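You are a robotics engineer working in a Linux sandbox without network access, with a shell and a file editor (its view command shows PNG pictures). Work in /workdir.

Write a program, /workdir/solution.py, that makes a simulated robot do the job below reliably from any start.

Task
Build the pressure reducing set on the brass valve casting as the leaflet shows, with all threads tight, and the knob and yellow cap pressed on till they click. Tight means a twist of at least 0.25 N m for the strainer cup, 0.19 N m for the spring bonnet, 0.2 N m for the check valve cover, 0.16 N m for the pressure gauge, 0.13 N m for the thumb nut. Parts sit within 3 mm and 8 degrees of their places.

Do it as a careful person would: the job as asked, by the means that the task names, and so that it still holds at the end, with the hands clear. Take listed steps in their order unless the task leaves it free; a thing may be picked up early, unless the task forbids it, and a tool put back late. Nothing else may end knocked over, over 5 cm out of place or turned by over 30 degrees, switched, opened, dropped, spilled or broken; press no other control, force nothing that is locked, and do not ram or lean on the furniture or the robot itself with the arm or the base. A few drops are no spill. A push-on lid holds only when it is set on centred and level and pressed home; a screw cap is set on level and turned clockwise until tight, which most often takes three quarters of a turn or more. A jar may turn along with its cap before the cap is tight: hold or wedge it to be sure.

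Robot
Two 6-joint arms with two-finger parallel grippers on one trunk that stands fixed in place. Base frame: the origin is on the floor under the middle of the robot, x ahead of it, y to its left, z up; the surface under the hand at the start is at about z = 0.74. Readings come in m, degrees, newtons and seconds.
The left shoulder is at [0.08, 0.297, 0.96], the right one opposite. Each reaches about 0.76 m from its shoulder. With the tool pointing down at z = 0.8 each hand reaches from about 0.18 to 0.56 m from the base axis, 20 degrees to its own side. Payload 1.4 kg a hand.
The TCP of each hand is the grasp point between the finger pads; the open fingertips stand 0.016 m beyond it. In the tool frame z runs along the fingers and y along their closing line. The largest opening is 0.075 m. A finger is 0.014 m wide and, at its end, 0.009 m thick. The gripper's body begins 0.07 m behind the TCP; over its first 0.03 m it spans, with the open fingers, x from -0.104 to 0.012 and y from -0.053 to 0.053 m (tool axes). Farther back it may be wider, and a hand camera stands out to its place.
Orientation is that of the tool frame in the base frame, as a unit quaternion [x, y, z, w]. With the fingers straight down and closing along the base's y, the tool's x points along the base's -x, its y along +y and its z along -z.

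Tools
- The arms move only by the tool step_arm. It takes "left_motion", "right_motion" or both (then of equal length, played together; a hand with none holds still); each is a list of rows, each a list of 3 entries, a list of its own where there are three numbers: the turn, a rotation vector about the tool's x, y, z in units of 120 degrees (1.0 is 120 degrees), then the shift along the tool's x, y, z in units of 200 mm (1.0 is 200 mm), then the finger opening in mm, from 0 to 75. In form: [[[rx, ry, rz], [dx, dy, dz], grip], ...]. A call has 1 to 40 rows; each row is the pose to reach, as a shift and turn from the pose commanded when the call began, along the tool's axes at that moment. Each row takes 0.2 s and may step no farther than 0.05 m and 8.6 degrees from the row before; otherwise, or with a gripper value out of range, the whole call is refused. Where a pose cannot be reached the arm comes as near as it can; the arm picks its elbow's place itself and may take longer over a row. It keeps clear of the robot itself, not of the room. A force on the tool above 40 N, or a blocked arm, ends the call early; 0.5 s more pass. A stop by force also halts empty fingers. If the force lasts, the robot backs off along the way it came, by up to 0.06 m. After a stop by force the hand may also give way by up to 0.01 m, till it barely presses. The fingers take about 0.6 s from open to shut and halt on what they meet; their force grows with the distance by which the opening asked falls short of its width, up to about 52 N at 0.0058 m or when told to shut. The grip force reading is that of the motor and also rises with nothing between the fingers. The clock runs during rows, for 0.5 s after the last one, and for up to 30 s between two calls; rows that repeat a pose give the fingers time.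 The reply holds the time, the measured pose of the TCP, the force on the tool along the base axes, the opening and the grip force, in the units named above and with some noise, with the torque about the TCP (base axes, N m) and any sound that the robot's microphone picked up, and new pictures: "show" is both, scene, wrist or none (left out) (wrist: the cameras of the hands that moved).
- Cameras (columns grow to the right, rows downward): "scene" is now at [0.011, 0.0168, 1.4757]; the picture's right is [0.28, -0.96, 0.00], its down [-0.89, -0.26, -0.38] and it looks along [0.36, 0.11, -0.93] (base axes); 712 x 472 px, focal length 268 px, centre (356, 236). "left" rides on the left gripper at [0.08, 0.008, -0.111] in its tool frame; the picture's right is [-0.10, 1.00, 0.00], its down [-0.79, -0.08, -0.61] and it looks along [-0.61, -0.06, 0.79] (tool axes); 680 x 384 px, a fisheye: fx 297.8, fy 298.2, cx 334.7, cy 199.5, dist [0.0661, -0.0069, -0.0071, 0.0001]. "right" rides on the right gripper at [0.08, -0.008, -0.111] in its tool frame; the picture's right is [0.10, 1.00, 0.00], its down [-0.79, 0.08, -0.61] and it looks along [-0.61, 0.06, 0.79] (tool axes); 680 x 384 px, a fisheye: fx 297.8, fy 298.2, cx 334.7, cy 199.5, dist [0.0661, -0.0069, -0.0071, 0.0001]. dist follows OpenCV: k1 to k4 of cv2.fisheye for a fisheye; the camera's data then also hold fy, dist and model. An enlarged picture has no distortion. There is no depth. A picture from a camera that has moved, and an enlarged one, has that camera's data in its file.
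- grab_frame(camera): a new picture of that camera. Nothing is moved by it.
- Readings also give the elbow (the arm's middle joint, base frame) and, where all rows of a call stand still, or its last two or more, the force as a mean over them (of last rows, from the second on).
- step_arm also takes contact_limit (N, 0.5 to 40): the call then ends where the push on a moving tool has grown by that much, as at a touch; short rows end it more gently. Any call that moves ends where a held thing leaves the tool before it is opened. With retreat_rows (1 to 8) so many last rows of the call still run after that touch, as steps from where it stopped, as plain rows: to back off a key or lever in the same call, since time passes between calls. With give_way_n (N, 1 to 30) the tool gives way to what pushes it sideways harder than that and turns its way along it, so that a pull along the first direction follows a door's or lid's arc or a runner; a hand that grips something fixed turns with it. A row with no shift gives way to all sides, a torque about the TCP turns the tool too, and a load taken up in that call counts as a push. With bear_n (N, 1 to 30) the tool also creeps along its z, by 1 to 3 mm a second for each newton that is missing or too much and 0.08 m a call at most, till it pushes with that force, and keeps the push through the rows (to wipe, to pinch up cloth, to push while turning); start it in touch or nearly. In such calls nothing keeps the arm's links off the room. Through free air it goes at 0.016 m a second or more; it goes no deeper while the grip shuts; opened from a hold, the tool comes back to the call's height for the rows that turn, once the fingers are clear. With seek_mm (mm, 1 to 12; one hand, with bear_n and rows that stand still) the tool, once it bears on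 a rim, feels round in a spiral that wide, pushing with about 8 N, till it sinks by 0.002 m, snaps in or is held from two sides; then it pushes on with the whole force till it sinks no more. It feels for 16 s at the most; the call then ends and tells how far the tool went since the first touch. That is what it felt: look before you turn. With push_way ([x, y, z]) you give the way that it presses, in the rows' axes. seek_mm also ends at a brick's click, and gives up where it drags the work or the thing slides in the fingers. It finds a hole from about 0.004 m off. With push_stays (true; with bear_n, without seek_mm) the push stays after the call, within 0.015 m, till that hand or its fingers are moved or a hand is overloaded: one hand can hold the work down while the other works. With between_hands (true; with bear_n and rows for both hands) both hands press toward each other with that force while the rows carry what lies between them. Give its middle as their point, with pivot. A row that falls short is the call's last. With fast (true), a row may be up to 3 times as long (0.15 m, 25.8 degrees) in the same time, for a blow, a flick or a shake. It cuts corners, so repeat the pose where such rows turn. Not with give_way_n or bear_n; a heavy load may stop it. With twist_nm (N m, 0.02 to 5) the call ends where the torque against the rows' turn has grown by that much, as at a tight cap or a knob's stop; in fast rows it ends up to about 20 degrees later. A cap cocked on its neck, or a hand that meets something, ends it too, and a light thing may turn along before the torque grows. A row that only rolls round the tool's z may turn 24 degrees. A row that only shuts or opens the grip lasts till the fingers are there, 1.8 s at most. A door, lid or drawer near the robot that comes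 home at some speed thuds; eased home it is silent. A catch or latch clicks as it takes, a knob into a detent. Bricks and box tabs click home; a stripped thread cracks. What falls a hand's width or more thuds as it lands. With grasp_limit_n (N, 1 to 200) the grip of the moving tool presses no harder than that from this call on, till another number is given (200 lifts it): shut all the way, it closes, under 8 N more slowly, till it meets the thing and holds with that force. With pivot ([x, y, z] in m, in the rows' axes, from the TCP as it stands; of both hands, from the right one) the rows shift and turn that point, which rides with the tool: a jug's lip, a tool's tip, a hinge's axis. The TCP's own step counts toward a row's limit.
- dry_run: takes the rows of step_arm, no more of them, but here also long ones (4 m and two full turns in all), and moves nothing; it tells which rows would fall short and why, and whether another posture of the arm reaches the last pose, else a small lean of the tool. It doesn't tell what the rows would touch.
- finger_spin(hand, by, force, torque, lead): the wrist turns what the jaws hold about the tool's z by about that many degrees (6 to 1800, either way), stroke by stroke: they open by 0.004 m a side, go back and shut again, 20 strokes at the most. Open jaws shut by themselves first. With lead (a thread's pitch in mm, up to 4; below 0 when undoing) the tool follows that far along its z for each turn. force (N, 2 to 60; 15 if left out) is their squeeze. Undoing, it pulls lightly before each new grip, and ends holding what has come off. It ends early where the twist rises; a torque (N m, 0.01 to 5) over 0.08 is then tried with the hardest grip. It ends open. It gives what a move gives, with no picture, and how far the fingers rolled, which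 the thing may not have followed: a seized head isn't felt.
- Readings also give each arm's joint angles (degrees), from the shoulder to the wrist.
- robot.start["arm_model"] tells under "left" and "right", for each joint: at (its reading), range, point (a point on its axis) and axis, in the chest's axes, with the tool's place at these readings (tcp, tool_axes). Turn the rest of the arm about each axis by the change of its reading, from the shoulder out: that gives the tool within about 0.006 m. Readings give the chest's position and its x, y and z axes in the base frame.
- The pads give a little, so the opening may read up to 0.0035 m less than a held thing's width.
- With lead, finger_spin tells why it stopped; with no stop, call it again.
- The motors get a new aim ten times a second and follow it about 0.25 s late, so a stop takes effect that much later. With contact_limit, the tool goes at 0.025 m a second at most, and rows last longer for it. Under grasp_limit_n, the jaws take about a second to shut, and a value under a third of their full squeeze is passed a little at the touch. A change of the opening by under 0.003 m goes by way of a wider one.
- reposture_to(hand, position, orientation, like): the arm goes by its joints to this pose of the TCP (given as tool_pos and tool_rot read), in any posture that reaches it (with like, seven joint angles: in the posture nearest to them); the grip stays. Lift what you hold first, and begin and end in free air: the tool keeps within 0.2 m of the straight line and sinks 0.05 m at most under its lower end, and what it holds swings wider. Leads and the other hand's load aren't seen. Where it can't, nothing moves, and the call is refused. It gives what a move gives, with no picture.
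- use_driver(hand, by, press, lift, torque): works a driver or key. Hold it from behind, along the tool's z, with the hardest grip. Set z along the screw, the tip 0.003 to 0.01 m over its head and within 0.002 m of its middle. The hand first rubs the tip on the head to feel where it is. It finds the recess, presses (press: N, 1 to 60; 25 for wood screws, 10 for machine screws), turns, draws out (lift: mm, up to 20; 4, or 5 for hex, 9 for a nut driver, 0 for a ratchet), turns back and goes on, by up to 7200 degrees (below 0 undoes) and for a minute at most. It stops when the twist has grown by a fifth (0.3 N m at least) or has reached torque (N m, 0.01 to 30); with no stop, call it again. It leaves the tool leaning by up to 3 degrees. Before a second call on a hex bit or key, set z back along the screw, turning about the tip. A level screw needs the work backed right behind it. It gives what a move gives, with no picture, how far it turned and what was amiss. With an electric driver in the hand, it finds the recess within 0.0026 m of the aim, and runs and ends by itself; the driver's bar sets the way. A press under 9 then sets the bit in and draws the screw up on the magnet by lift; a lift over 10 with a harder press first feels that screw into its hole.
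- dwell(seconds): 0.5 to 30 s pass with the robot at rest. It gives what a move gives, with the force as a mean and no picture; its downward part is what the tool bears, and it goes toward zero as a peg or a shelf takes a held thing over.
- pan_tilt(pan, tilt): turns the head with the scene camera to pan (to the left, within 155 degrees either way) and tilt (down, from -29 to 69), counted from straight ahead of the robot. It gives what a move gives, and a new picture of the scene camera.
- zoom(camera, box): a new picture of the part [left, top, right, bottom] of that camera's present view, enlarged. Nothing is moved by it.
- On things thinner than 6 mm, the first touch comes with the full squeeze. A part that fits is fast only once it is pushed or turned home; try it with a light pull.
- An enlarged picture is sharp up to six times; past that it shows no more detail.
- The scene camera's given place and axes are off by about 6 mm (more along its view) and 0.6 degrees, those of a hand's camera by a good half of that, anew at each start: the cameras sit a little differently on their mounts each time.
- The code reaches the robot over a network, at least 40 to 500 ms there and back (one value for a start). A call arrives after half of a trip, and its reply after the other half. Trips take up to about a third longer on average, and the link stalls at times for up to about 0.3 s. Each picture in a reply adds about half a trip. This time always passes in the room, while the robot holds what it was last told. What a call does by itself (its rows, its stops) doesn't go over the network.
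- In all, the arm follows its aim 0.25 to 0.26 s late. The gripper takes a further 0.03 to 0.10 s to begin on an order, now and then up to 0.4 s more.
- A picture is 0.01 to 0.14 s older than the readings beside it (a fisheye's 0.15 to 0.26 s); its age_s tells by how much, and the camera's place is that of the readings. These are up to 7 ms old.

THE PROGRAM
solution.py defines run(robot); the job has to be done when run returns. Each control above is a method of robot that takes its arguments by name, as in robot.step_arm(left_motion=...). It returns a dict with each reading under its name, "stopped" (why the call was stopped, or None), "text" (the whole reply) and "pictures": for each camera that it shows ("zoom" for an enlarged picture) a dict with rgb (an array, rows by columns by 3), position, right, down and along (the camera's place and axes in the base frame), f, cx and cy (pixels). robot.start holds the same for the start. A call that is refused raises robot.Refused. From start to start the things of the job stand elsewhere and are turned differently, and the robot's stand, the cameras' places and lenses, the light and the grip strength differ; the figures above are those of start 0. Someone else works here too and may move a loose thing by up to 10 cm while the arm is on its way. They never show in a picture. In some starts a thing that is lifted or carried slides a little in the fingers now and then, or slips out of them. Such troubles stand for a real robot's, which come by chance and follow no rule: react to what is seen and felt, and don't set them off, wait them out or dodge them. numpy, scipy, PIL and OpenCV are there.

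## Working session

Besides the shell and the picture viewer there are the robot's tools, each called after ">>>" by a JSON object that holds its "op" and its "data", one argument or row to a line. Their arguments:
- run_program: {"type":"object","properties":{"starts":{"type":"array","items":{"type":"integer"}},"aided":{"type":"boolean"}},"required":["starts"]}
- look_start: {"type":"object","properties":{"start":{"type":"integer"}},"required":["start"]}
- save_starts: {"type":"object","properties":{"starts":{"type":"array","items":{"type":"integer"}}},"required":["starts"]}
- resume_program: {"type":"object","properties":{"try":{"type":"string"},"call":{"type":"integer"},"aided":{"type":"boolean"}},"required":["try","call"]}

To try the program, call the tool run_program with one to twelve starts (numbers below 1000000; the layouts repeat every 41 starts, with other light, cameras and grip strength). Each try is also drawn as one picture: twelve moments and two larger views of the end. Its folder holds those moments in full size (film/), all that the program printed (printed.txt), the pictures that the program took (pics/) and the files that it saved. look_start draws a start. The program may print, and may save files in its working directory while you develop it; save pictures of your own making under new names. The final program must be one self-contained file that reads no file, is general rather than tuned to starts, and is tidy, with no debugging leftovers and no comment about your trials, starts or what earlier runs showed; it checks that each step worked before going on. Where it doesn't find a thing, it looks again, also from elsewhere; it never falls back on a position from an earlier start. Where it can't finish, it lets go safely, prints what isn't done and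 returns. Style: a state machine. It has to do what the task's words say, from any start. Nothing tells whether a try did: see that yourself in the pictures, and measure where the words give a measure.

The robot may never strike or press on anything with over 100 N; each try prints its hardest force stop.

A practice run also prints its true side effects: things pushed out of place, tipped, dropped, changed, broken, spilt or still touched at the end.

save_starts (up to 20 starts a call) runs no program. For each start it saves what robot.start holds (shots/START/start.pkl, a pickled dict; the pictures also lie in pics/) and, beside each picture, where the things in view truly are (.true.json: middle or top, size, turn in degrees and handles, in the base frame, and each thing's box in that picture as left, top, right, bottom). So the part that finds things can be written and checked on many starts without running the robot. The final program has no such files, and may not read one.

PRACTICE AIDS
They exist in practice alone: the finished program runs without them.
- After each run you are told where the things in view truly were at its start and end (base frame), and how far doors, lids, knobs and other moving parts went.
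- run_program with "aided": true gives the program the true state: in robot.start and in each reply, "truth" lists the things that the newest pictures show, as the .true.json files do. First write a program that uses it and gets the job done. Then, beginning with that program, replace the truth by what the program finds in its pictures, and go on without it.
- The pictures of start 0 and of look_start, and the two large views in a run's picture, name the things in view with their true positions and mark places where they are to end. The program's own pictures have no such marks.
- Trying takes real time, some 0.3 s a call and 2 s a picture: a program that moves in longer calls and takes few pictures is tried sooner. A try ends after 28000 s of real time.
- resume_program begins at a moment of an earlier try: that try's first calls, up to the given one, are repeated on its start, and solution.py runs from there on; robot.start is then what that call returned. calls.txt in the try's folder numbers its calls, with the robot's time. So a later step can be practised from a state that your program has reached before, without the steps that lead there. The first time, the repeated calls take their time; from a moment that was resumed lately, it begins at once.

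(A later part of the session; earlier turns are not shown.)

```bash
cd /workdir; cat src/d_shapes.py src/e_kit.py src/f_hand.py
```

```text
# ---------------------------------------------------------------- shapes

class Lathe:
    """A body of revolution about z.

    Its profile's corners are listed anticlockwise as (radius, height) in mm; a third entry gives
    the colour from that corner on.
    """

    CELL, MARGIN = 0.5 * MM, 30 * MM

    def __init__(self, corners):
        self.colours = []
        for corner in corners:
            self.colours.append(corner[2] if len(corner) > 2 else self.colours[-1])
        self.starts = np.array([corner[:2] for corner in corners]) * MM
        self.ends = np.roll(self.starts, -1, 0)
        self.normals = unit((self.ends - self.starts)[:, ::-1] * [1, -1])
        self.faces = np.flatnonzero(self.starts[:, 0] + self.ends[:, 0] > 0)

    @cached_property
    def field(self):
        radius, height = self.starts.max(0) + self.MARGIN
        grid = np.stack(np.meshgrid(np.arange(0, radius, self.CELL) + 1e-7,
                                    np.arange(-self.MARGIN, height, self.CELL) + 1e-7), -1)
        nearest, inside = np.inf, False
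        for a, b in zip(self.starts[self.faces], self.ends[self.faces]):
            along = np.clip((grid - a) @ (b - a) / np.sum((b - a) ** 2), 0, 1)
            nearest = np.minimum(nearest, norm(grid - a - along[..., None] * (b - a)))
            share = (grid[..., 1] - a[1]) / (b[1] - a[1] + 1e-15)
            inside = inside ^ ((share >= 0) & (share < 1) & (a[0] + share * (b[0] - a[0]) > grid[..., 0]))
        return np.minimum(np.where(inside, -nearest, nearest) - self.MARGIN, 0).astype(np.float32)

    def distance(self, points):
        cells = np.stack([np.hypot(points[..., 0], points[..., 1]), points[..., 2] + self.MARGIN], -1)
        return sample(self.field, cells / self.CELL) + self.MARGIN

    @staticmethod
    def swept(corner, angles):
        r, h, angles = np.broadcast_arrays(corner[..., 0], corner[..., 1], angles)
        return np.stack([r * np.cos(angles), r * np.sin(angles), h], -1)

    def edges(self, eye, spacing):
        points, tangents = [], []
        for k in self.faces:
            a, b, normal = self.starts[k], self.ends[k], self.normals[k]
            if a[0] > 0:
                angles = np.linspace(0, 2 * np.pi, max(8, int(2 * np.pi * a[0] / spacing)), endpoint=False)
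                ring = self.swept(a, angles + k)
                seen = np.any([np.sum(self.swept(n, angles + k) * (eye - ring), 1) > 0
                               for n in (normal, self.normals[k - 1])], 0)
                points.append(ring[seen])
                tangents.append(cross(UP, ring[seen]) / a[0])
            count = int(norm(b - a) / spacing)
            if count and normal[0] > 0.1:
                cosine = (a[0] - normal[1] * (eye[2] - a[1]) / normal[0]) / (norm(eye[:2]) + 1e-9)
                line = a + (b - a) * (np.arange(count)[:, None] + 0.5) / count
                for angle in (azimuth(eye) + np.array([-1, 1]) * np.arccos(cosine) if abs(cosine) < 1 else ()):
                    points.append(self.swept(line, angle))
                    tangents.append(np.tile(self.swept(unit(b - a), angle), (count, 1)))
        return np.concatenate(points), np.concatenate(tangents)

    def skin(self, spacing):
        points, normals, colours = [], [], []
        for k in self.faces:
            a, b = self.starts[k], self.ends[k]
            count = int(np.pi * (a[0] + b[0]) * norm(b - a) / spacing ** 2 + 0.5)
            share, angles = (np.arange(count) + 0.5) / max(count, 1), np.arange(count) * 2.399963
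            if abs(b[0] - a[0]) > 1e-6:
                share = (np.sqrt(a[0] ** 2 + share * (b[0] ** 2 - a[0] ** 2)) - a[0]) / (b[0] - a[0])
            points.append(self.swept(a + share[:, None] * (b - a), angles))
            normals.append(self.swept(self.normals[k], angles))
            colours += [self.colours[k]] * count
        return np.concatenate(points), np.concatenate(normals), np.array(colours, int)


class Block:
    """A box between two corners, given in mm."""

    def __init__(self, low, high, colour):
        self.middle, self.half = (np.add(high, low) / 2 * MM, np.subtract(high, low) / 2 * MM)
        self.colour = colour

    def distance(self, points):
        beyond = np.abs(points - self.middle) - self.half
        return norm(np.maximum(beyond, 0)) + np.minimum(beyond.max(-1), 0)

    def steps(self, axis, spacing):
        count = max(1, int(2 * self.half[axis] / spacing))
        return ((np.arange(count) + 0.5) / count * 2 - 1)[:, None] * self.half[axis] * np.eye(3)[axis]

    def edges(self, eye, spacing):
        points, tangents = [], []
        for axis, *signs in itertools.product(range(3), (-1, 1), (-1, 1)):
            corner = np.insert(signs, axis, 0)
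            if np.any(corner * (eye - self.middle) > self.half):
                points.append(self.middle + corner * self.half + self.steps(axis, spacing))
                tangents.append(np.tile(np.eye(3)[axis], (len(points[-1]), 1)))
        return np.concatenate(points), np.concatenate(tangents)

    def skin(self, spacing):
        points, normals = [], []
        for axis, sign in itertools.product(range(3), (-1, 1)):
            normal = sign * np.eye(3)[axis]
            face = self.steps(axis - 1, spacing)[:, None] + self.steps(axis - 2, spacing)
            points.append(self.middle + normal * self.half + face.reshape(-1, 3))
            normals.append(np.tile(normal, (len(points[-1]), 1)))
        points = np.concatenate(points)
        return points, np.concatenate(normals), np.full(len(points), self.colour)


class Hull:
    """A convex solid, given by its corners in mm; it only hides things."""

    def __init__(self, corners):
        self.corners = np.array(corners, float) * MM
        planes = []
        for a, b, c in itertools.combinations(self.corners, 3):
            for normal in unit(cross(b - a, c - a) * [[1e6], [-1e6]]):
                if norm(normal) > 0.9 and np.max((self.corners - a) @ normal) < 1e-7:
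                    planes.append([*normal, -normal @ a])
        self.planes = np.unique(np.round(planes, 5), axis=0)

    def distance(self, points):
        return np.max(points @ self.planes[:, :3].T + self.planes[:, 3], -1)


class Group:
    """Shapes joined rigidly; each piece is a shape, or a shape with its place and turn."""

    def __init__(self, *pieces):
        self.pieces = [Solid(*piece) if isinstance(piece, tuple) else Solid(piece) for piece in pieces]

    def distance(self, points):
        return np.min([piece.distance(points) for piece in self.pieces], 0)

    def edges(self, eye, spacing):
        return tuple(map(np.concatenate, zip(*[piece.all_edges(eye, spacing) for piece in self.pieces])))

    def skin(self, spacing):
        return tuple(map(np.concatenate, zip(*[piece.skin(spacing) for piece in self.pieces])))


@lru_cache(maxsize=None)
def skin_of(shape, spacing):
    points, normals, colours = shape.skin(spacing)
    outside = shape.distance(points) > -0.2 * MM
    return points[outside], normals[outside], colours[outside]


@lru_cache(maxsize=None)
def ball_of(shape):
    points = shape.corners if isinstance(shape, Hull) else skin_of(shape, 3 * MM)[0]
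    middle = (points.min(0) + points.max(0)) / 2
    return middle, norm(points - middle).max() + 2 * MM


class Solid:
    """A shape at a pose."""

    def __init__(self, shape, p=(0, 0, 0), R=np.eye(3)):
        self.shape, self.p, self.R = shape, np.array(p, float), R

    @property
    def axis(self):
        return self.R[:, 2]

    @property
    def middle(self):
        return self.at(ball_of(self.shape)[0])

    @property
    def size(self):
        return ball_of(self.shape)[1]

    def pieces(self):
        if not isinstance(self.shape, Group):
            return [self]
        return [piece.carried(self.p, self.R) for piece in self.shape.pieces]

    def at(self, local):
        return self.p + np.asarray(local) @ self.R.T

    def local(self, points):
        return (points - self.p) @ self.R

    def carried(self, p, R):
        """The solid after it was given relative to a frame, and that frame is at this pose."""
        return Solid(self.shape, p + R @ self.p, R @ self.R)

    def turned(self, pivot, R):
        return Solid(self.shape, pivot + R @ (self.p - pivot), R @ self.R)

    def relative(self, p, R):
        return Solid(self.shape, R.T @ (self.p - p), R.T @ self.R)

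    def distance(self, points):
        return self.shape.distance(self.local(points))

    def all_edges(self, eye, spacing):
        points, tangents = self.shape.edges(self.local(eye), spacing)
        return self.at(points), tangents @ self.R.T

    def skin(self, spacing):
        points, normals, colours = skin_of(self.shape, spacing)
        return self.at(points), normals @ self.R.T, colours

    def hides(self, points, eye, margin=-0.15 * MM):
        """Which of the points lie behind this solid."""
        rays, middle, size = unit(eye - points), self.middle, self.size + max(margin, 0)
        along = np.sum((middle - points) * rays, 1)
        half = np.sqrt(np.maximum(size ** 2 - norm(middle - points) ** 2 + along ** 2, 0))
        near = (half > 0) & (along + half > 0)
        hidden = np.zeros(len(points), bool)
        if near.any():
            first, last = np.maximum(along - half, 0)[near], (along + half)[near]
            depths = first[:, None] + (last - first)[:, None] * np.linspace(0.1, 1, 24) ** 1.7
            hidden[near] = self.distance(points[near, None] + depths[..., None] * rays[near, None]).min(1) < margin
        return hidden

    def edges(self, eye, spacing, others=()):
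        """The edges that can be seen from the eye, and their tangents."""
        points, tangents = self.all_edges(eye, spacing)
        seen = ~self.hides(points, eye) & (self.distance(points) > -0.2 * MM)
        for other in others:
            seen[seen] = ~other.hides(points[seen], eye, 0.5 * MM)
        return points[seen], tangents[seen]


def refine(solid, views, shift, turn, reaches, others=(), frame=np.eye(3)):
    """Fits a solid's pose to the pictures' edges.

    shift and turn tell how far the pose may be off, along and about the frame's axes.
    Gives the solid, and the share of its edges that were met.
    """
    middle = solid.middle

    def posed(x):
        R = rot(frame @ x[3:])
        return Solid(solid.shape, middle + frame @ x[:3] + R @ (solid.p - middle), R @ solid.R)

    def model(x):
        now, entries = posed(x), []
        for view in views:
            points, tangents = now.edges(view.p, max(1.2 * MM, now.size / 50), others)
            entries.append((lambda x, view=view, local=now.local(points): (view, posed(x).at(local)),
                            tangents, None))
        return entries

    sigma = np.maximum(np.r_[np.broadcast_to(shift, 3), np.broadcast_to(turn, 3)], 1e-6)
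    x, share, _ = fit_edges(model, np.zeros(6), sigma, np.array(reaches) * MM)
    return posed(x), share


# ---------------------------------------------------------------- the kit

MAT, WOOD, BRASS, BLACK, WHITE, GREY, STEEL, BLUE, GREEN, YELLOW, ORANGE, RED, CLEAR = range(13)
ALONG_X = rot([0, np.pi / 2, 0])


def ring(inner, outer, height, colour):
    return Lathe([(inner, 0, colour), (outer, 0), (outer, height), (inner, height)])


SHAPES = {
    "cup seal": ring(18, 21.5, 3.6, BLACK),
    "strainer mesh": Lathe([(9.3, 0, WHITE), (11.6, 0), (11.6, 5.3, GREY), (11.6, 54.7, WHITE), (11.6, 60),
                            (9.3, 60, BLACK)]),
    "strainer cup": Lathe([(18, 0, BLACK), (21.6, 0), (21.6, 14), (19.3, 14, CLEAR), (19.3, 55), (16.5, 61), (0, 61),
                           (0, 57), (15.5, 57), (15.5, 14, BLACK), (18, 14)]),
    "reducer cartridge": Lathe([(0, 0, BLUE), (11, 0), (11, 16), (6, 16, BRASS), (6, 31.7), (4.8, 33), (0, 33)]),
    "diaphragm": Lathe([(6.4, 0, BLACK), (18, 0), (18, 3), (10, 3, STEEL), (10, 12.3), (9, 13.2), (6.4, 13.2)]),
    "slip ring": ring(14.6, 17.9, 10, WHITE),
    "coil spring": ring(10.2, 13.2, 40, GREEN),
    "spring plate": Lathe([(0, 0, BRASS), (9.2, 0), (9.2, 6), (13.6, 6), (13.6, 9), (6, 9), (6, 18), (5, 19), (0, 19)]),
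    "spring bonnet": Lathe([(22.5, 0, BLACK), (25.3, 0), (25.3, 16.7), (23.5, 18.8), (18.3, 18.8), (18.3, 60.4),
                            (17, 62), (8, 62, BRASS), (8, 71.7), (6.8, 73), (0, 73), (0, 58, BLACK), (14.5, 58),
                            (14.5, 14), (22.5, 14)]),
    "setting knob": Lathe([(8.3, 0, GREEN), (17, 0), (17, 15.9), (15, 18), (0, 18), (0, 10), (8.3, 10)]),
    "fibre washer": ring(13.3, 16.5, 3.2, ORANGE),
    "check valve": Lathe([(0, 0, WHITE), (10, 0), (10, 22), (7, 22, GREY), (7, 35.4), (0, 35.4)]),
    "check valve cover": Lathe([(13.5, 0, BRASS), (16.5, 0), (16.5, 11.4), (15.5, 12.5), (10.9, 12.5), (10.9, 21),
                                (12.6, 21), (12.6, 26), (11.9, 27.4), (0, 27.4), (0, 23), (8, 23), (8, 10),
                                (13.5, 10)]),
    "pressure gauge": Lathe([(0, 0, BRASS), (6.6, 0), (6.6, 14), (9.6, 14), (9.6, 23, BLACK), (18.5, 23), (20.3, 24.2),
                             (20.3, 41), (18.4, 42, WHITE), (0, 42)]),
    "test point cap": Lathe([(5.2, 0, YELLOW), (8.1, 0), (8.1, 15.5), (7, 17), (0, 17), (0, 11), (5.2, 11)]),
    "thumb nut": Lathe([(3.5, 0, BRASS), (6, 0), (6, 4.8), (9.4, 4.8), (9.4, 13.8), (3.5, 13.8)]),
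    "stop lever": Group(Block((-8.9, -7.4, 0), (-4.85, 7.4, 8), STEEL), Block((4.85, -7.4, 0), (8.9, 7.4, 8), STEEL),
                        Block((-4.85, -7.4, 0), (4.85, -3.5, 8), STEEL), Block((-4.85, 3.5, 0), (4.85, 7.4, 8), STEEL),
                        Block((8.9, -7.4, 4.5), (24, 7.4, 8), STEEL), Block((24, -8.3, 2), (55.5, 8.3, 11.5), RED)),
}

PORTS = {"stem": -113, "strainer": -57, "reducer": 3, "check": 57, "test": 88, "gauge": 122}


def port(name, *profile):
    return Lathe([(0, 14, BRASS), *profile]), (PORTS[name] * MM, 0, 0)


CASTING = Group(
    port("stem", (17, 14), (19.5, 25), (10, 39), (10, 47.3), (3, 47.3), (3, 64.3), (1.9, 65.4), (0, 65.4)),
    port("strainer", (19, 14), (22, 30), (22, 42.2), (17.4, 42.2), (17.4, 54.5), (16.5, 55.5), (13.8, 55.5),
         (12.5, 54.2), (12.5, 37), (0, 37)),
    port("reducer", (21, 14), (24, 30), (24, 53.6), (21.4, 53.6), (21.4, 64.3), (20.6, 65.2), (19.2, 65.2),
         (18.4, 64.2), (18.4, 53.4), (12.8, 53.4), (11.8, 52.4), (11.8, 37), (0, 37)),
    port("check", (14, 14), (16.3, 30), (16.3, 50), (12.9, 50), (12.9, 60.7), (12.1, 61.5), (11.4, 61.5), (10.3, 60.4),
         (10.3, 37), (0, 37)),
    port("test", (8.4, 14), (8.4, 45), (4.6, 45), (4.6, 54.2), (3.6, 55.4), (0, 55.4)),
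    port("gauge", (10.4, 14), (10.4, 51.5), (8.1, 51.5), (6.8, 50.4), (6.8, 37), (0, 37)),
    (Lathe([(0, 0, BRASS), (12.8, 0), (12.8, 13), (19.3, 13), (19.3, 25), (16.3, 25), (16.3, 299), (19.3, 299),
            (19.3, 311), (12.8, 311), (12.8, 324), (0, 324)]), (-0.161, 0, 0.0215), ALONG_X),
    *[Block((s - 10.3, -36, 0), (s + 10.3, 36, 6), BRASS) for s in (-57, 97)],
    Block((-117.4, -3.1, 47), (-108.6, 3.1, 55), BRASS), Block((-147, -4.3, 38), (-140, 4.3, 49), BRASS))


class Kind:
    """What is known of a part; heights are in mm above the casting's feet.

    seat: where its foot ends up. mouth: where its foot can first catch on something.
    start: where its foot is when it is let go, or when turning or pressing begins.
    tip: how far above its foot the fingertips hold it for fitting. fix: how it is made fast.
    """

    def __init__(self, name, port, seat, start, mouth, tip, fix=None, torque=0.0, pitch=1.5, either_way=False):
        self.name, self.shape, self.port = name, SHAPES[name], PORTS[port] * MM
        self.seat, self.start, self.mouth, self.tip = seat * MM, start * MM, mouth * MM, tip * MM
        self.fix, self.torque, self.pitch, self.either_way = fix, torque, pitch * MM, either_way
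        self.round = isinstance(self.shape, Lathe)

    @cached_property
    def points(self):
        return skin_of(self.shape, 1.5 * MM)[0]

    @cached_property
    def colours(self):
        return skin_of(self.shape, 1.5 * MM)[2]

    @cached_property
    def height(self):
        return self.points[:, 2].max()

    @cached_property
    def diameter(self):
        return 2 * self.points[:, 1].max()


KINDS = {kind.name: kind for kind in (
    Kind("cup seal", "strainer", 42, 43, 55.5, 0, either_way=True),
    Kind("strainer mesh", "strainer", 37, 38, 55.5, 38, either_way=True),
    Kind("strainer cup", "strainer", 46, 50.5, 55.5, 36, "screw", 0.25),
    Kind("reducer cartridge", "reducer", 37, 41, 53.5, 25),
    Kind("diaphragm", "reducer", 53, 60, 70, 6.5),
    Kind("slip ring", "reducer", 57, 60.5, 65, 5.5, either_way=True),
    Kind("coil spring", "reducer", 57, 58, 68, 22, either_way=True),
    Kind("spring plate", "reducer", 91, 91.5, 97, 10.5),
    Kind("spring bonnet", "reducer", 53, 57.7, 65, 40, "screw", 0.19),
    Kind("setting knob", "reducer", 115, 118, 126, 3, "click"),
    Kind("fibre washer", "check", 49, 50.5, 61.5, 0, either_way=True),
    Kind("check valve", "check", 37, 40, 61.5, 26),
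    Kind("check valve cover", "check", 53, 57.3, 61.5, 4, "screw", 0.2),
    Kind("test point cap", "test", 44, 47, 55.4, 8, "click"),
    Kind("pressure gauge", "gauge", 40, 44, 51.5, 27, "screw", 0.16),
    Kind("stop lever", "stem", 48, 49, 65.6, 1),
    Kind("thumb nut", "stem", 56, 62, 65.6, 6, "screw", 0.13, pitch=1.0))}


def peg(x, y, radius, height):
    return Solid(Lathe([(0, 0, WOOD), (radius, 0), (radius, height), (0, height)]), (x * MM, y * MM, 0))


PEGS = [peg(100, 140, 12, 10), peg(-38, 140, 19, 13), peg(-38, 70, 14, 10), peg(-38, -70, 14, 13),
        peg(30, 70, 14, 11), peg(100, -140, 11, 13),
        Solid(Block((-116, 14, 0), (-88, 26, 10), WOOD)), Solid(Block((-116, 62, 0), (-88, 69, 10), WOOD))]
SOCKETS = {name: Solid(SHAPES[name], np.array(place) * MM, rot_z(np.pi / 2)) for name, place in (
    ("strainer mesh", (100, 140, 10)), ("cup seal", (-38, 140, 10)), ("diaphragm", (-38, 70, 10)),
    ("fibre washer", (-38, -70, 10)), ("stop lever", (-102, 20, 6)))}
LEAFLET = Hull([(x, y, z) for x, z in ((-4, 0), (-4, 6), (120, 275), (170, 275), (170, 0)) for y in (-218, 218)])


# ---------------------------------------------------------------- the gripper

FINGERTIP = 16.5 * MM
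FINGER_OUTLINE = np.array([[(5.4, 6.5, -3.2), (5.4, 3.3, 14.8)], [(5.4, 0, 14.8), (-5.0, 0, 14.8)],
                           [(-5.0, 0, 14.8), (-23.2, 0.5, -3.2)]]) * MM


def finger(side):
    """One finger in the tool frame, with its pad on the plane y = 0."""
    levels = [(15.5, -5.2, 3.4), (-5, -25, 7), (-36, -56, 22), (-50, -92, 28), (-62, -92, 28)]
    return Group(*[Hull([(x, side * y, z) for z, back, thick in pair for x in (5.6, back) for y in (0, thick)])
                   for pair in zip(levels, levels[1:])])


FINGERS = {side: finger(side) for side in (-1, 1)}
PALM = Hull(list(itertools.product((-107, 15), (-56, 56), (-102, -60))))


def fingers_at(p, R, width):
    """The fingers' pieces for a tool pose and an opening in mm."""
    return [Solid(piece.shape, p + R[:, 1] * side * width * MM / 2, R)
            for side, group in FINGERS.items() for piece in group.pieces]


def find_mount(view, width):
    """The camera's true place in the tool frame, from a picture of the open fingers in that frame."""
    share = np.linspace(0.12, 0.88, 14)[:, None]
    line = np.concatenate([a + share * (b - a) for a, b in FINGER_OUTLINE]) + [0, width * MM / 2, 0]
    along = np.repeat(unit(FINGER_OUTLINE[:, 1] - FINGER_OUTLINE[:, 0]), len(share), 0)
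    image, pixels = tone(view, 2.0), []
    shifts = np.stack(np.meshgrid(*[np.arange(-70, 71, 2)] * 2), -1).reshape(-1, 1, 2)
    for mirror in ([1, 1, 1], [1, -1, 1]):
        guess = view.project(line * mirror)
        normals = 2 * unit(view.project((line + 1e-4 * along) * mirror) - guess)[:, ::-1] * [1, -1]
        contrast = norm(sample(image, guess + shifts + normals) - sample(image, guess + shifts - normals))
        pixels.append(guess + shifts[np.minimum(contrast, 1.2).mean(1).argmax()])
    points, tangents = (np.r_[v, v * [1, -1, 1]] for v in (line, along))
    p = gauss_newton(lambda p: (view.posed(p, view.R).project(points) - np.concatenate(pixels)).ravel(),
                     view.p, np.full(3, 1e-5))[0]
    p, met, _ = fit_edges(lambda _: [(lambda p: (view.posed(p, view.R), points), tangents, None)],
                          p, [4 * MM] * 3, np.array([1, 0.6, 0.4]) * MM)
    return p if met > 0.6 and norm(p - view.p) < 14 * MM else None
```

```bash
cd /workdir; sed -n 128,208p src/b_bench.py; cat src/g_plan.py src/h_rig.py
```

```text
class MatMap:
    """The mat's mottling, by which a hand camera tells where it truly is."""

    def __init__(self, tiles):
        self.grid = plane_grid(MAP_ORIGIN, MAP_SHAPE, MM, TABLE_Z)
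        self.texture = np.zeros(MAP_SHAPE, np.float32)
        self.weight = np.zeros(MAP_SHAPE, np.float32)
        for view in tiles:
            self.add(view)

    def add(self, view):
        corners = view.on_plane(view.size * np.array([[0, 0], [0, 1], [1, 0], [1, 1]]), TABLE_Z)
        part = self.window(corners.min(0), corners.max(0))
        if min(self.weight[part].shape) < 10:
            return
        texture, seen = mat_texture(view, self.grid[part])
        del view.cache["mottle"]
        weight = np.minimum(cv2.distanceTransform(seen.astype(np.uint8), cv2.DIST_L2, 3), 20)
        weight = np.maximum(weight - 2, 0)
        total = self.weight[part] + weight
        self.texture[part] = (self.texture[part] * self.weight[part] + texture * weight) / (total + 1e-6)
        self.weight[part] = total

    @staticmethod
    def window(low, high):
        first, last = (np.clip((p[:2] - MAP_ORIGIN) / MM, 0, MAP_SHAPE).astype(int) for p in (low, high))
        return slice(first[0], last[0]), slice(first[1], last[1])

    def match(self, view, search, half=16):
        """Patches of the mat: where the view's pose puts them, and where they are."""
        middle = view.on_plane([340, 130], TABLE_Z)
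        span = np.clip(1.3 * (view.p[2] - TABLE_Z), 0.2, 0.32)
        part = self.window(middle - span, middle + span)
        grid = self.grid[part]
        if min(grid.shape[:2]) < 50:
            return np.zeros((2, 0, 3))
        texture, seen = mat_texture(view, grid)
        seen = shrink(seen, 5).astype(np.float32)
        texture *= seen
        full = cv2.blur(seen, (2 * half + 1,) * 2) > 0.7
        pitch = int(np.clip(np.sqrt(full.sum() / (60 if search > 10 else 160)), 9, 40))
        pairs, wide = [], half + search
        for i, j in np.argwhere(full[half:-half:pitch, half:-half:pitch]) * pitch + half:
            a, b = i + part[0].start, j + part[1].start
            if min(a, b) < wide or a + wide >= MAP_SHAPE[0] or b + wide >= MAP_SHAPE[1]:
                continue
            score = cv2.matchTemplate(self.texture[a - wide:a + wide + 1, b - wide:b + wide + 1],
                                      texture[i - half:i + half + 1, j - half:j + half + 1],
                                      cv2.TM_CCOEFF_NORMED)
            _, top, _, (x, y) = cv2.minMaxLoc(score)
            if top < 0.5 or not (0 < x < 2 * search and 0 < y < 2 * search):
                continue
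            dx, dy = (0.5 * (lo - hi) / (lo - 2 * top + hi - 1e-9)
                      for lo, hi in (score[y, x - 1:x + 2:2], score[y - 1:y + 2:2, x]))
            pairs.append((grid[i, j], grid[i, j] + MM * np.array([y + dy - search, x + dx - search, 0])))
        return np.array(pairs, float).reshape(-1, 2, 3).transpose(1, 0, 2)

    def locate(self, view, searches):
        """The view at its true pose and the information on that pose (shift, turn), or None."""
        for search in searches:
            seen, true = self.match(view, search)
            if len(seen) < 10:
                return None
            rays = seen - view.p
            slant = np.clip(0.2 / norm(rays), 0.4, 1.0)
            gaps = (true - seen)[:, :2]
            support = np.sum(norm(gaps[:, None] - gaps) < 0.25 * search * MM, axis=1)
            x = np.r_[gaps[support.argmax()], 0, 0, 0, 0]

            def miss(x):
                return (hit_plane(view.p + x[:3], rays @ rot(x[3:]).T, TABLE_Z) - true)[:, :2]

            for width in np.array([0.3, 0.2, 0.1, 0.06]) * search * MM + 0.4 * MM:
                weight = slant / (1 + (norm(miss(x)) / width) ** 2) / (0.7 * MM)
                x, info = gauss_newton(
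                    lambda x: np.r_[(miss(x) * weight[:, None]).ravel(), x / 0.05], x, np.full(6, 1e-5), 1)
            view = view.posed(view.p + x[:3], rot(x[3:]) @ view.R)
        good = norm(miss(x)) < 1.0 * MM
        return (view, info) if good.sum() >= max(10, 0.5 * len(good)) else None


# ---------------------------------------------------------------- room for the gripper

FINGER_BULK = np.array([(-62, -94, 30), (-50, -94, 30), (-36, -58, 23), (-5, -26, 9), (16.5, -5.4, 5)])


def box_outline(low, high, spacing):
    return Block(low, high, BLACK).skin(spacing * MM)[0]


HAND_BULK = np.concatenate([box_outline((-107, -56, -102), (15, 56, -60), 7),
                            box_outline((-80, -36, -180), (-8, 36, -102), 9),
                            box_outline((15, -26, -140), (100, 26, -103), 8)])


@lru_cache(maxsize=64)
def gripper_cloud(shut, opened):
    """Points in the tool frame that cover the gripper while it shuts; the openings are in mm."""
    points = []
    for z in np.r_[16.5:-8:-2.5, -10:-62:-6]:
        back, thick = (np.interp(z, FINGER_BULK[:, 0], FINGER_BULK[:, k]) for k in (1, 2))
        spacing, inner, outer = 3 if z > -8 else 7, shut / 2, opened / 2 + thick
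        xs, ys = (np.linspace(a, b, int((b - a) / spacing) + 2) for a, b in ((back, 5.6), (inner, outer)))
        points += [(x, side * y, z) for x in xs for y in ys for side in (-1, 1)
                   if z > 16 or x in (back, 5.6) or y in (inner, outer)]
    return np.r_[np.array(points) * MM, HAND_BULK]


def placed(cloud, p, R):
    """A cloud of points at each of several poses."""
    return p[..., None, :] + cloud @ np.swapaxes(R, -1, -2)


def cells_of(points):
    cells = np.rint((points[..., :2] - MAP_ORIGIN) / MM).astype(np.int32)
    return np.clip(cells[..., 0], 0, MAP_SHAPE[0] - 1), np.clip(cells[..., 1], 0, MAP_SHAPE[1] - 1)


class Terrain:
    """The heights of everything on the bench; the gripper always comes from above."""

    MARGINS = np.array([1.5, 3, 6, 10]) * MM

    def __init__(self, floor, solids):
        self.floor, self.things, self.levels = floor, np.zeros(MAP_SHAPE, np.float32), {}
        for solid in solids:
            points = solid.skin(1.5 * MM)[0]
            np.maximum.at(self.things, cells_of(points), points[:, 2].astype(np.float32))

    def overlap(self, points, margin):
        """How far each cloud of points would have to rise to keep a margin from things."""
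        if margin not in self.levels:
            reach = int(margin / MM + 0.6)
            level = np.maximum(self.floor, self.things + np.float32(0.7 * margin))
            level = cv2.dilate(level, np.ones((2 * round(0.42 * reach) + 1,) * 2, np.uint8))
            self.levels[margin] = cv2.dilate(level, cv2.getStructuringElement(cv2.MORPH_CROSS, (3, 3)),
                                             iterations=reach - round(0.42 * reach))
        return np.max(self.levels[margin][cells_of(points)] - points[..., 2], -1)

    def crowding(self, points):
        """The cost of a cloud's nearness to things; endless where it would touch them."""
        cost = np.inf
        for margin, lower in zip(self.MARGINS, (6, 2.5, 0.6, 0)):
            if self.overlap(points, margin) > 0.6 * MM:
                break
            cost = lower
        return cost


def best_first(nodes, limit=40.0):
    """Yields options by rising cost from (cost, node) pairs.

    A node that can be called is only worked out when its turn comes; it gives more such pairs,
    whose costs add to its own.
    """
    heap, count, spent = [], itertools.count(), 0.0
    while True:
        for cost, node in nodes:
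            if spent + cost < limit:
                heapq.heappush(heap, (spent + cost, next(count), node))
        if not heap:
            return
        spent, _, node = heapq.heappop(heap)
        nodes = node() if callable(node) else ()
        if not callable(node):
            node.cost = spent
            yield node


LEAN_LIMITS = (-48 * DEG, 36 * DEG)


def tool_turn(yaw, lean=0.0):
    """The tool pointing down; a lean below zero lowers its camera side."""
    return rot_z(yaw) @ rot([0, lean, 0]) @ DOWN


def pad_contact(kind, lean, point, depth):
    """The width at which the pads meet a part, and the length along which they touch it.

    The point of the part lies between the pads at this depth from the fingertips.
    """
    local = (kind.points - point) @ tool_turn(0, lean) + UP * (FINGERTIP - depth)
    back = np.interp(local[:, 2] / MM, FINGER_BULK[:, 0], FINGER_BULK[:, 1]) * MM
    between = kind.points[(local[:, 2] < FINGERTIP) & (local[:, 0] < 5.4 * MM) & (local[:, 0] > back)]
    if not len(between):
        return 0.0, 0.0
    half = np.abs(between[:, 1]).max()
    touched = between[np.abs(between[:, 1]) > half - 0.3 * MM]
    if kind.round:
        touched = touched[np.abs(touched[:, 0]) < 2 * MM]
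    return 2 * half, np.ptp(touched[:, 2]) if len(touched) else 0.0


@lru_cache(maxsize=None)
def pinches(kind, lean, final):
    """Ways to hold a part with the tool leaning against its axis: (cost, point, depth, width)."""
    if not kind.round:
        options = [(np.array([x, 0, 5]) * MM, 4 * MM, cost) for x, cost in ((30, 0), (0, 9 if final else 1))]
    elif final:
        options = [(UP * (kind.tip + 2 * MM), 2 * MM, 0)]
    else:
        options = [(UP * h, depth, abs(h - kind.height / 2) / (20 * MM))
                   for h in np.arange(2 * MM, kind.height, 2 * MM) for depth in np.array([2, 5, 9]) * MM]
    found = []
    for point, depth, cost in options:
        width, length = pad_contact(kind, lean, point, depth)
        if final or length > 1.5 * MM:
            found.append((cost + 3 * np.exp(-length / (5 * MM)) * (not final) + 0.5 * (depth < 3 * MM),
                          point, depth, width))
    kept = []
    for option in sorted(found, key=lambda option: option[0]):
        if all(norm(option[1] - other[1]) > min(5 * MM, kind.height / 3) or option[2] != other[2] for other in kept):
            kept.append(option)
    return kept[:7]


def fitting_holds(kind):
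    """A part in the tool's frame as it is held for fitting, either way round, and the fingers' width."""
    _, point, depth, width = pinches(kind, 0.0, True)[0]
    return [Solid(kind.shape).relative(point + UP * (FINGERTIP - depth), tool_turn(yaw))
            for yaw in (0, np.pi)], round(width / MM)


class Stance:
    """A hand's pose in taking or leaving a part, with the openings in mm."""

    def __init__(self, arm, p, R, width, opening, lean=0.0):
        self.arm, self.p, self.R, self.width, self.opening, self.lean = arm, p, R, width, opening, lean
        self.cost = 0.0


def strain(arm, p, R):
    """The cost of poses near the end of an arm's reach, or with the wrist rolled far."""
    q = inverse(arm.hand, p, R) - arm.model.x[:6]
    room = joint_room(q)
    return np.where(room > 0.7 * DEG, 3 * np.exp(-np.abs(room) / (4 * DEG)) + 0.3 * np.abs(q[..., 5]), np.inf)


def blocked_view(terrain, arm, p, R, target):
    """Whether something stands between the hand's camera and a point."""
    eye = p + R @ arm.mount_p
    sight = target + (eye - target)[..., None, :] * np.linspace(0.1, 0.9, 24)[:, None]
    return terrain.overlap(sight, 6 * MM) > 0


class GraspSearch:
    """The ways to take one part where it lies."""

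    def __init__(self, kind, part, terrain):
        self.kind, self.part, self.terrain = kind, part, terrain
        self.own = Terrain(np.float32(0), [part])

    def at_lean(self, arms, lean, final=False):
        """Grasps with the tool at this lean against the part's axis."""
        R = self.part.R @ np.array([tool_turn(turn, lean) for turn in
                                    np.arange(0, 360, 7.5 if self.kind.round else 180) * DEG])
        pitch = np.arctan2(R[:, 2, 0], -R[:, 2, 2])
        sound = (np.abs(R[:, 2, 1]) < 0.3) & (pitch > LEAN_LIMITS[0] - 3 * DEG) & (pitch < LEAN_LIMITS[1] + 3 * DEG)
        R, tilt = R[sound], np.abs(pitch[sound]) / (30 * DEG) + 5 * np.abs(R[sound, 2, 1])
        for cost, point, depth, width in pinches(self.kind, lean, final) if sound.any() else ():
            p = self.part.at(point) - R[:, :, 2] * (FINGERTIP - depth)
            for arm in arms:
                costs = cost + tilt + strain(arm, p, R)
                costs += 2 * blocked_view(self.terrain, arm, p + UP * 0.04, R, self.part.middle + UP * 5 * MM)
                for k in np.flatnonzero(np.isfinite(costs)):
                    yield costs[k], partial(self.openings, arm, p[k], R[k], round(width / MM), lean)

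    def openings(self, arm, p, R, width, lean):
        for opening in {min(w, 74) for w in (width + 8, width + 16, round(self.kind.diameter / MM) + 14)}:
            cost = self.terrain.crowding(placed(gripper_cloud(width, opening), p, R))
            if np.isfinite(cost):
                cost += self.own.crowding(placed(gripper_cloud(opening, opening), p, R)) / 2
                yield cost + opening * 1e-3, Stance(arm, p, R, width, opening, lean)


def rest_pitch(lean, quarters):
    """The tool's pitch for putting down a part held at this lean, and how far the part must then tip.

    The part is to rest so many quarter turns from upright.
    """
    wishes = wrap(lean + np.array([-1, 1]) * quarters * np.pi / 2)
    pitches = np.clip(wishes, *LEAN_LIMITS)
    best = np.argmin(np.abs(wishes - pitches) + 0.01 * np.abs(pitches))
    return pitches[best], abs(wishes[best] - pitches[best])


def places(arm, held, width, quarters, terrain, spots, afterwards=lambda p, R: 0):
    """The ways to put down what a hand holds; afterwards gives the cost of the part's resting poses."""
    pitch = rest_pitch(np.arctan2(held.axis[0], -held.axis[2]), quarters)[0]
    R = np.array([tool_turn(yaw, pitch) for yaw in np.arange(0, 360, 15) * DEG])
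    cloud = np.r_[gripper_cloud(round(width), min(round(width) + 12, 75)), held.skin(3 * MM)[0]]

    def crowding(p, R):
        yield 2 * terrain.crowding(placed(cloud, p, R)), Stance(arm, p, R, width, min(width + 12, OPEN))

    for cost, spot in spots[arm.hand]:
        p = spot - (R @ held.middle) * [1, 1, 0] - UP * np.min(cloud @ R[0, 2])
        for k, total in enumerate(cost + strain(arm, p, R) + afterwards(p + R @ held.p, R @ held.R)):
            yield total, partial(crowding, p[k], R[k])


# ---------------------------------------------------------------- cameras and arms together

HOME = {"left": np.array([0.30, 0.36, 0.97]), "right": np.array([0.30, -0.38, 0.97])}
HEAD_POSES = ((0, 62), (-6, 58), (6, 66))


class Rig:
    """The robot with its cameras, calibrated against the bench."""

    def __init__(self, robot):
        self.robot = robot
        self.arms = {hand: Arm(robot, hand) for hand in SIDE}
        self.head_poses = itertools.cycle(HEAD_POSES)
        self.head = self.rise = self.tilt = self.board = self.mat = None

    def swing(self, hand, p, R):
        """A quick move high above the bench."""
        arm = self.arms[hand]
        arm.play_path([arm.solve(p, R)], fast=True)

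    def zoom(self, camera, wide, point, half):
        centre = np.clip(wide.project(point), half, wide.size - half)
        reply = self.robot.zoom(camera=camera, box=np.r_[centre - half, centre + half].tolist())
        return View(reply["pictures"]["zoom"])

    def head_views(self):
        """The head camera's picture and enlarged tiles of it, taken with both arms out of the way."""
        for hand, side in SIDE.items():
            self.swing(hand, np.array([0.1, 0.6 * side, 1.0]), tool_turn(60 * DEG * side))
        if not self.board:
            self.head = dict(zip(("pan", "tilt"), next(self.head_poses)))
        wide = View(self.robot.pan_tilt(**self.head)["pictures"]["scene"])
        tiles = [self.zoom("scene", wide, np.array([x, y, 0.76]), wide.size / 12)
                 for x in (0.25, 0.43, 0.62) for y in (0.40, 0.14, -0.12, -0.38)]
        for hand in SIDE:
            self.swing(hand, HOME[hand], tool_turn(0))
        if not self.board:
            self.board, self.rise, self.tilt = fit_board(tiles)
        wide, *tiles = (view.posed(view.p + UP * self.rise, self.tilt @ view.R) for view in (wide, *tiles))
        self.mat = self.mat or MatMap(tiles)
        return wide, tiles

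    def hand_view(self, hand, searches=(5, 3)):
        """A wide picture from a hand; tells too whether it refined what is known of that hand's pose."""
        arm = self.arms[hand]
        arm.rest()
        raw = View(self.robot.grab_frame(camera=hand)["pictures"][hand])
        guess = arm.place_camera(raw)
        located = self.mat.locate(guess, searches)
        if located:
            arm.learn(guess, *located)
        return arm.place_camera(raw), bool(located)

    def hand_zoom(self, hand, point, half):
        """An enlarged picture round a point."""
        arm = self.arms[hand]
        arm.rest()
        p, R = arm.pose
        wide = arm.camera.posed(p + R @ arm.mount_p, R @ arm.mount_R)
        return arm.place_camera(self.zoom(hand, wide, point, np.clip(half * wide.scale(point), 57, 190)))

    def find_fingers(self, hand):
        arm = self.arms[hand]
        p, R = arm.pose
        view = self.hand_zoom(hand, p + R[:, 2] * 5 * MM, 0.062)
        mount = find_mount(view.posed(arm.mount_p, R.T @ view.R), arm.width)
        if mount is not None:
            arm.mount_p = mount
        return mount is not None

    def calibrate(self, hand):
        """Finds where the hand's camera sits, and where the hand truly is, from pictures of fingers and mat."""
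        side, found, fingers = SIDE[hand], 0, False
        stops = ((0.38, 0.40, 0.96, 0, 0), (0.36, 0.36, 0.95, 70, 0), (0.38, 0.30, 0.95, -70, 0),
                 (0.44, 0.30, 0.96, 0, -25), (0.33, 0.08, 0.95, -40, 0), (0.33, 0.44, 0.96, 30, -10),
                 (0.40, 0.20, 0.95, 30, 0), (0.36, 0.42, 0.95, -35, 0))
        for count, (x, y, z, yaw, pitch) in enumerate(stops):
            if count >= 5 and found >= 3 and fingers:
                break
            self.swing(hand, np.array([x, y * side, z]), tool_turn(yaw * side * DEG, pitch * DEG))
            fingers = fingers or self.find_fingers(hand)
            found += self.hand_view(hand, (36, 8, 3) if found < 3 else (14, 5, 3))[1]
        self.swing(hand, HOME[hand], tool_turn(0))
        if not (found and fingers):
            raise Trouble(f"the {hand} hand's camera could not be calibrated")
```

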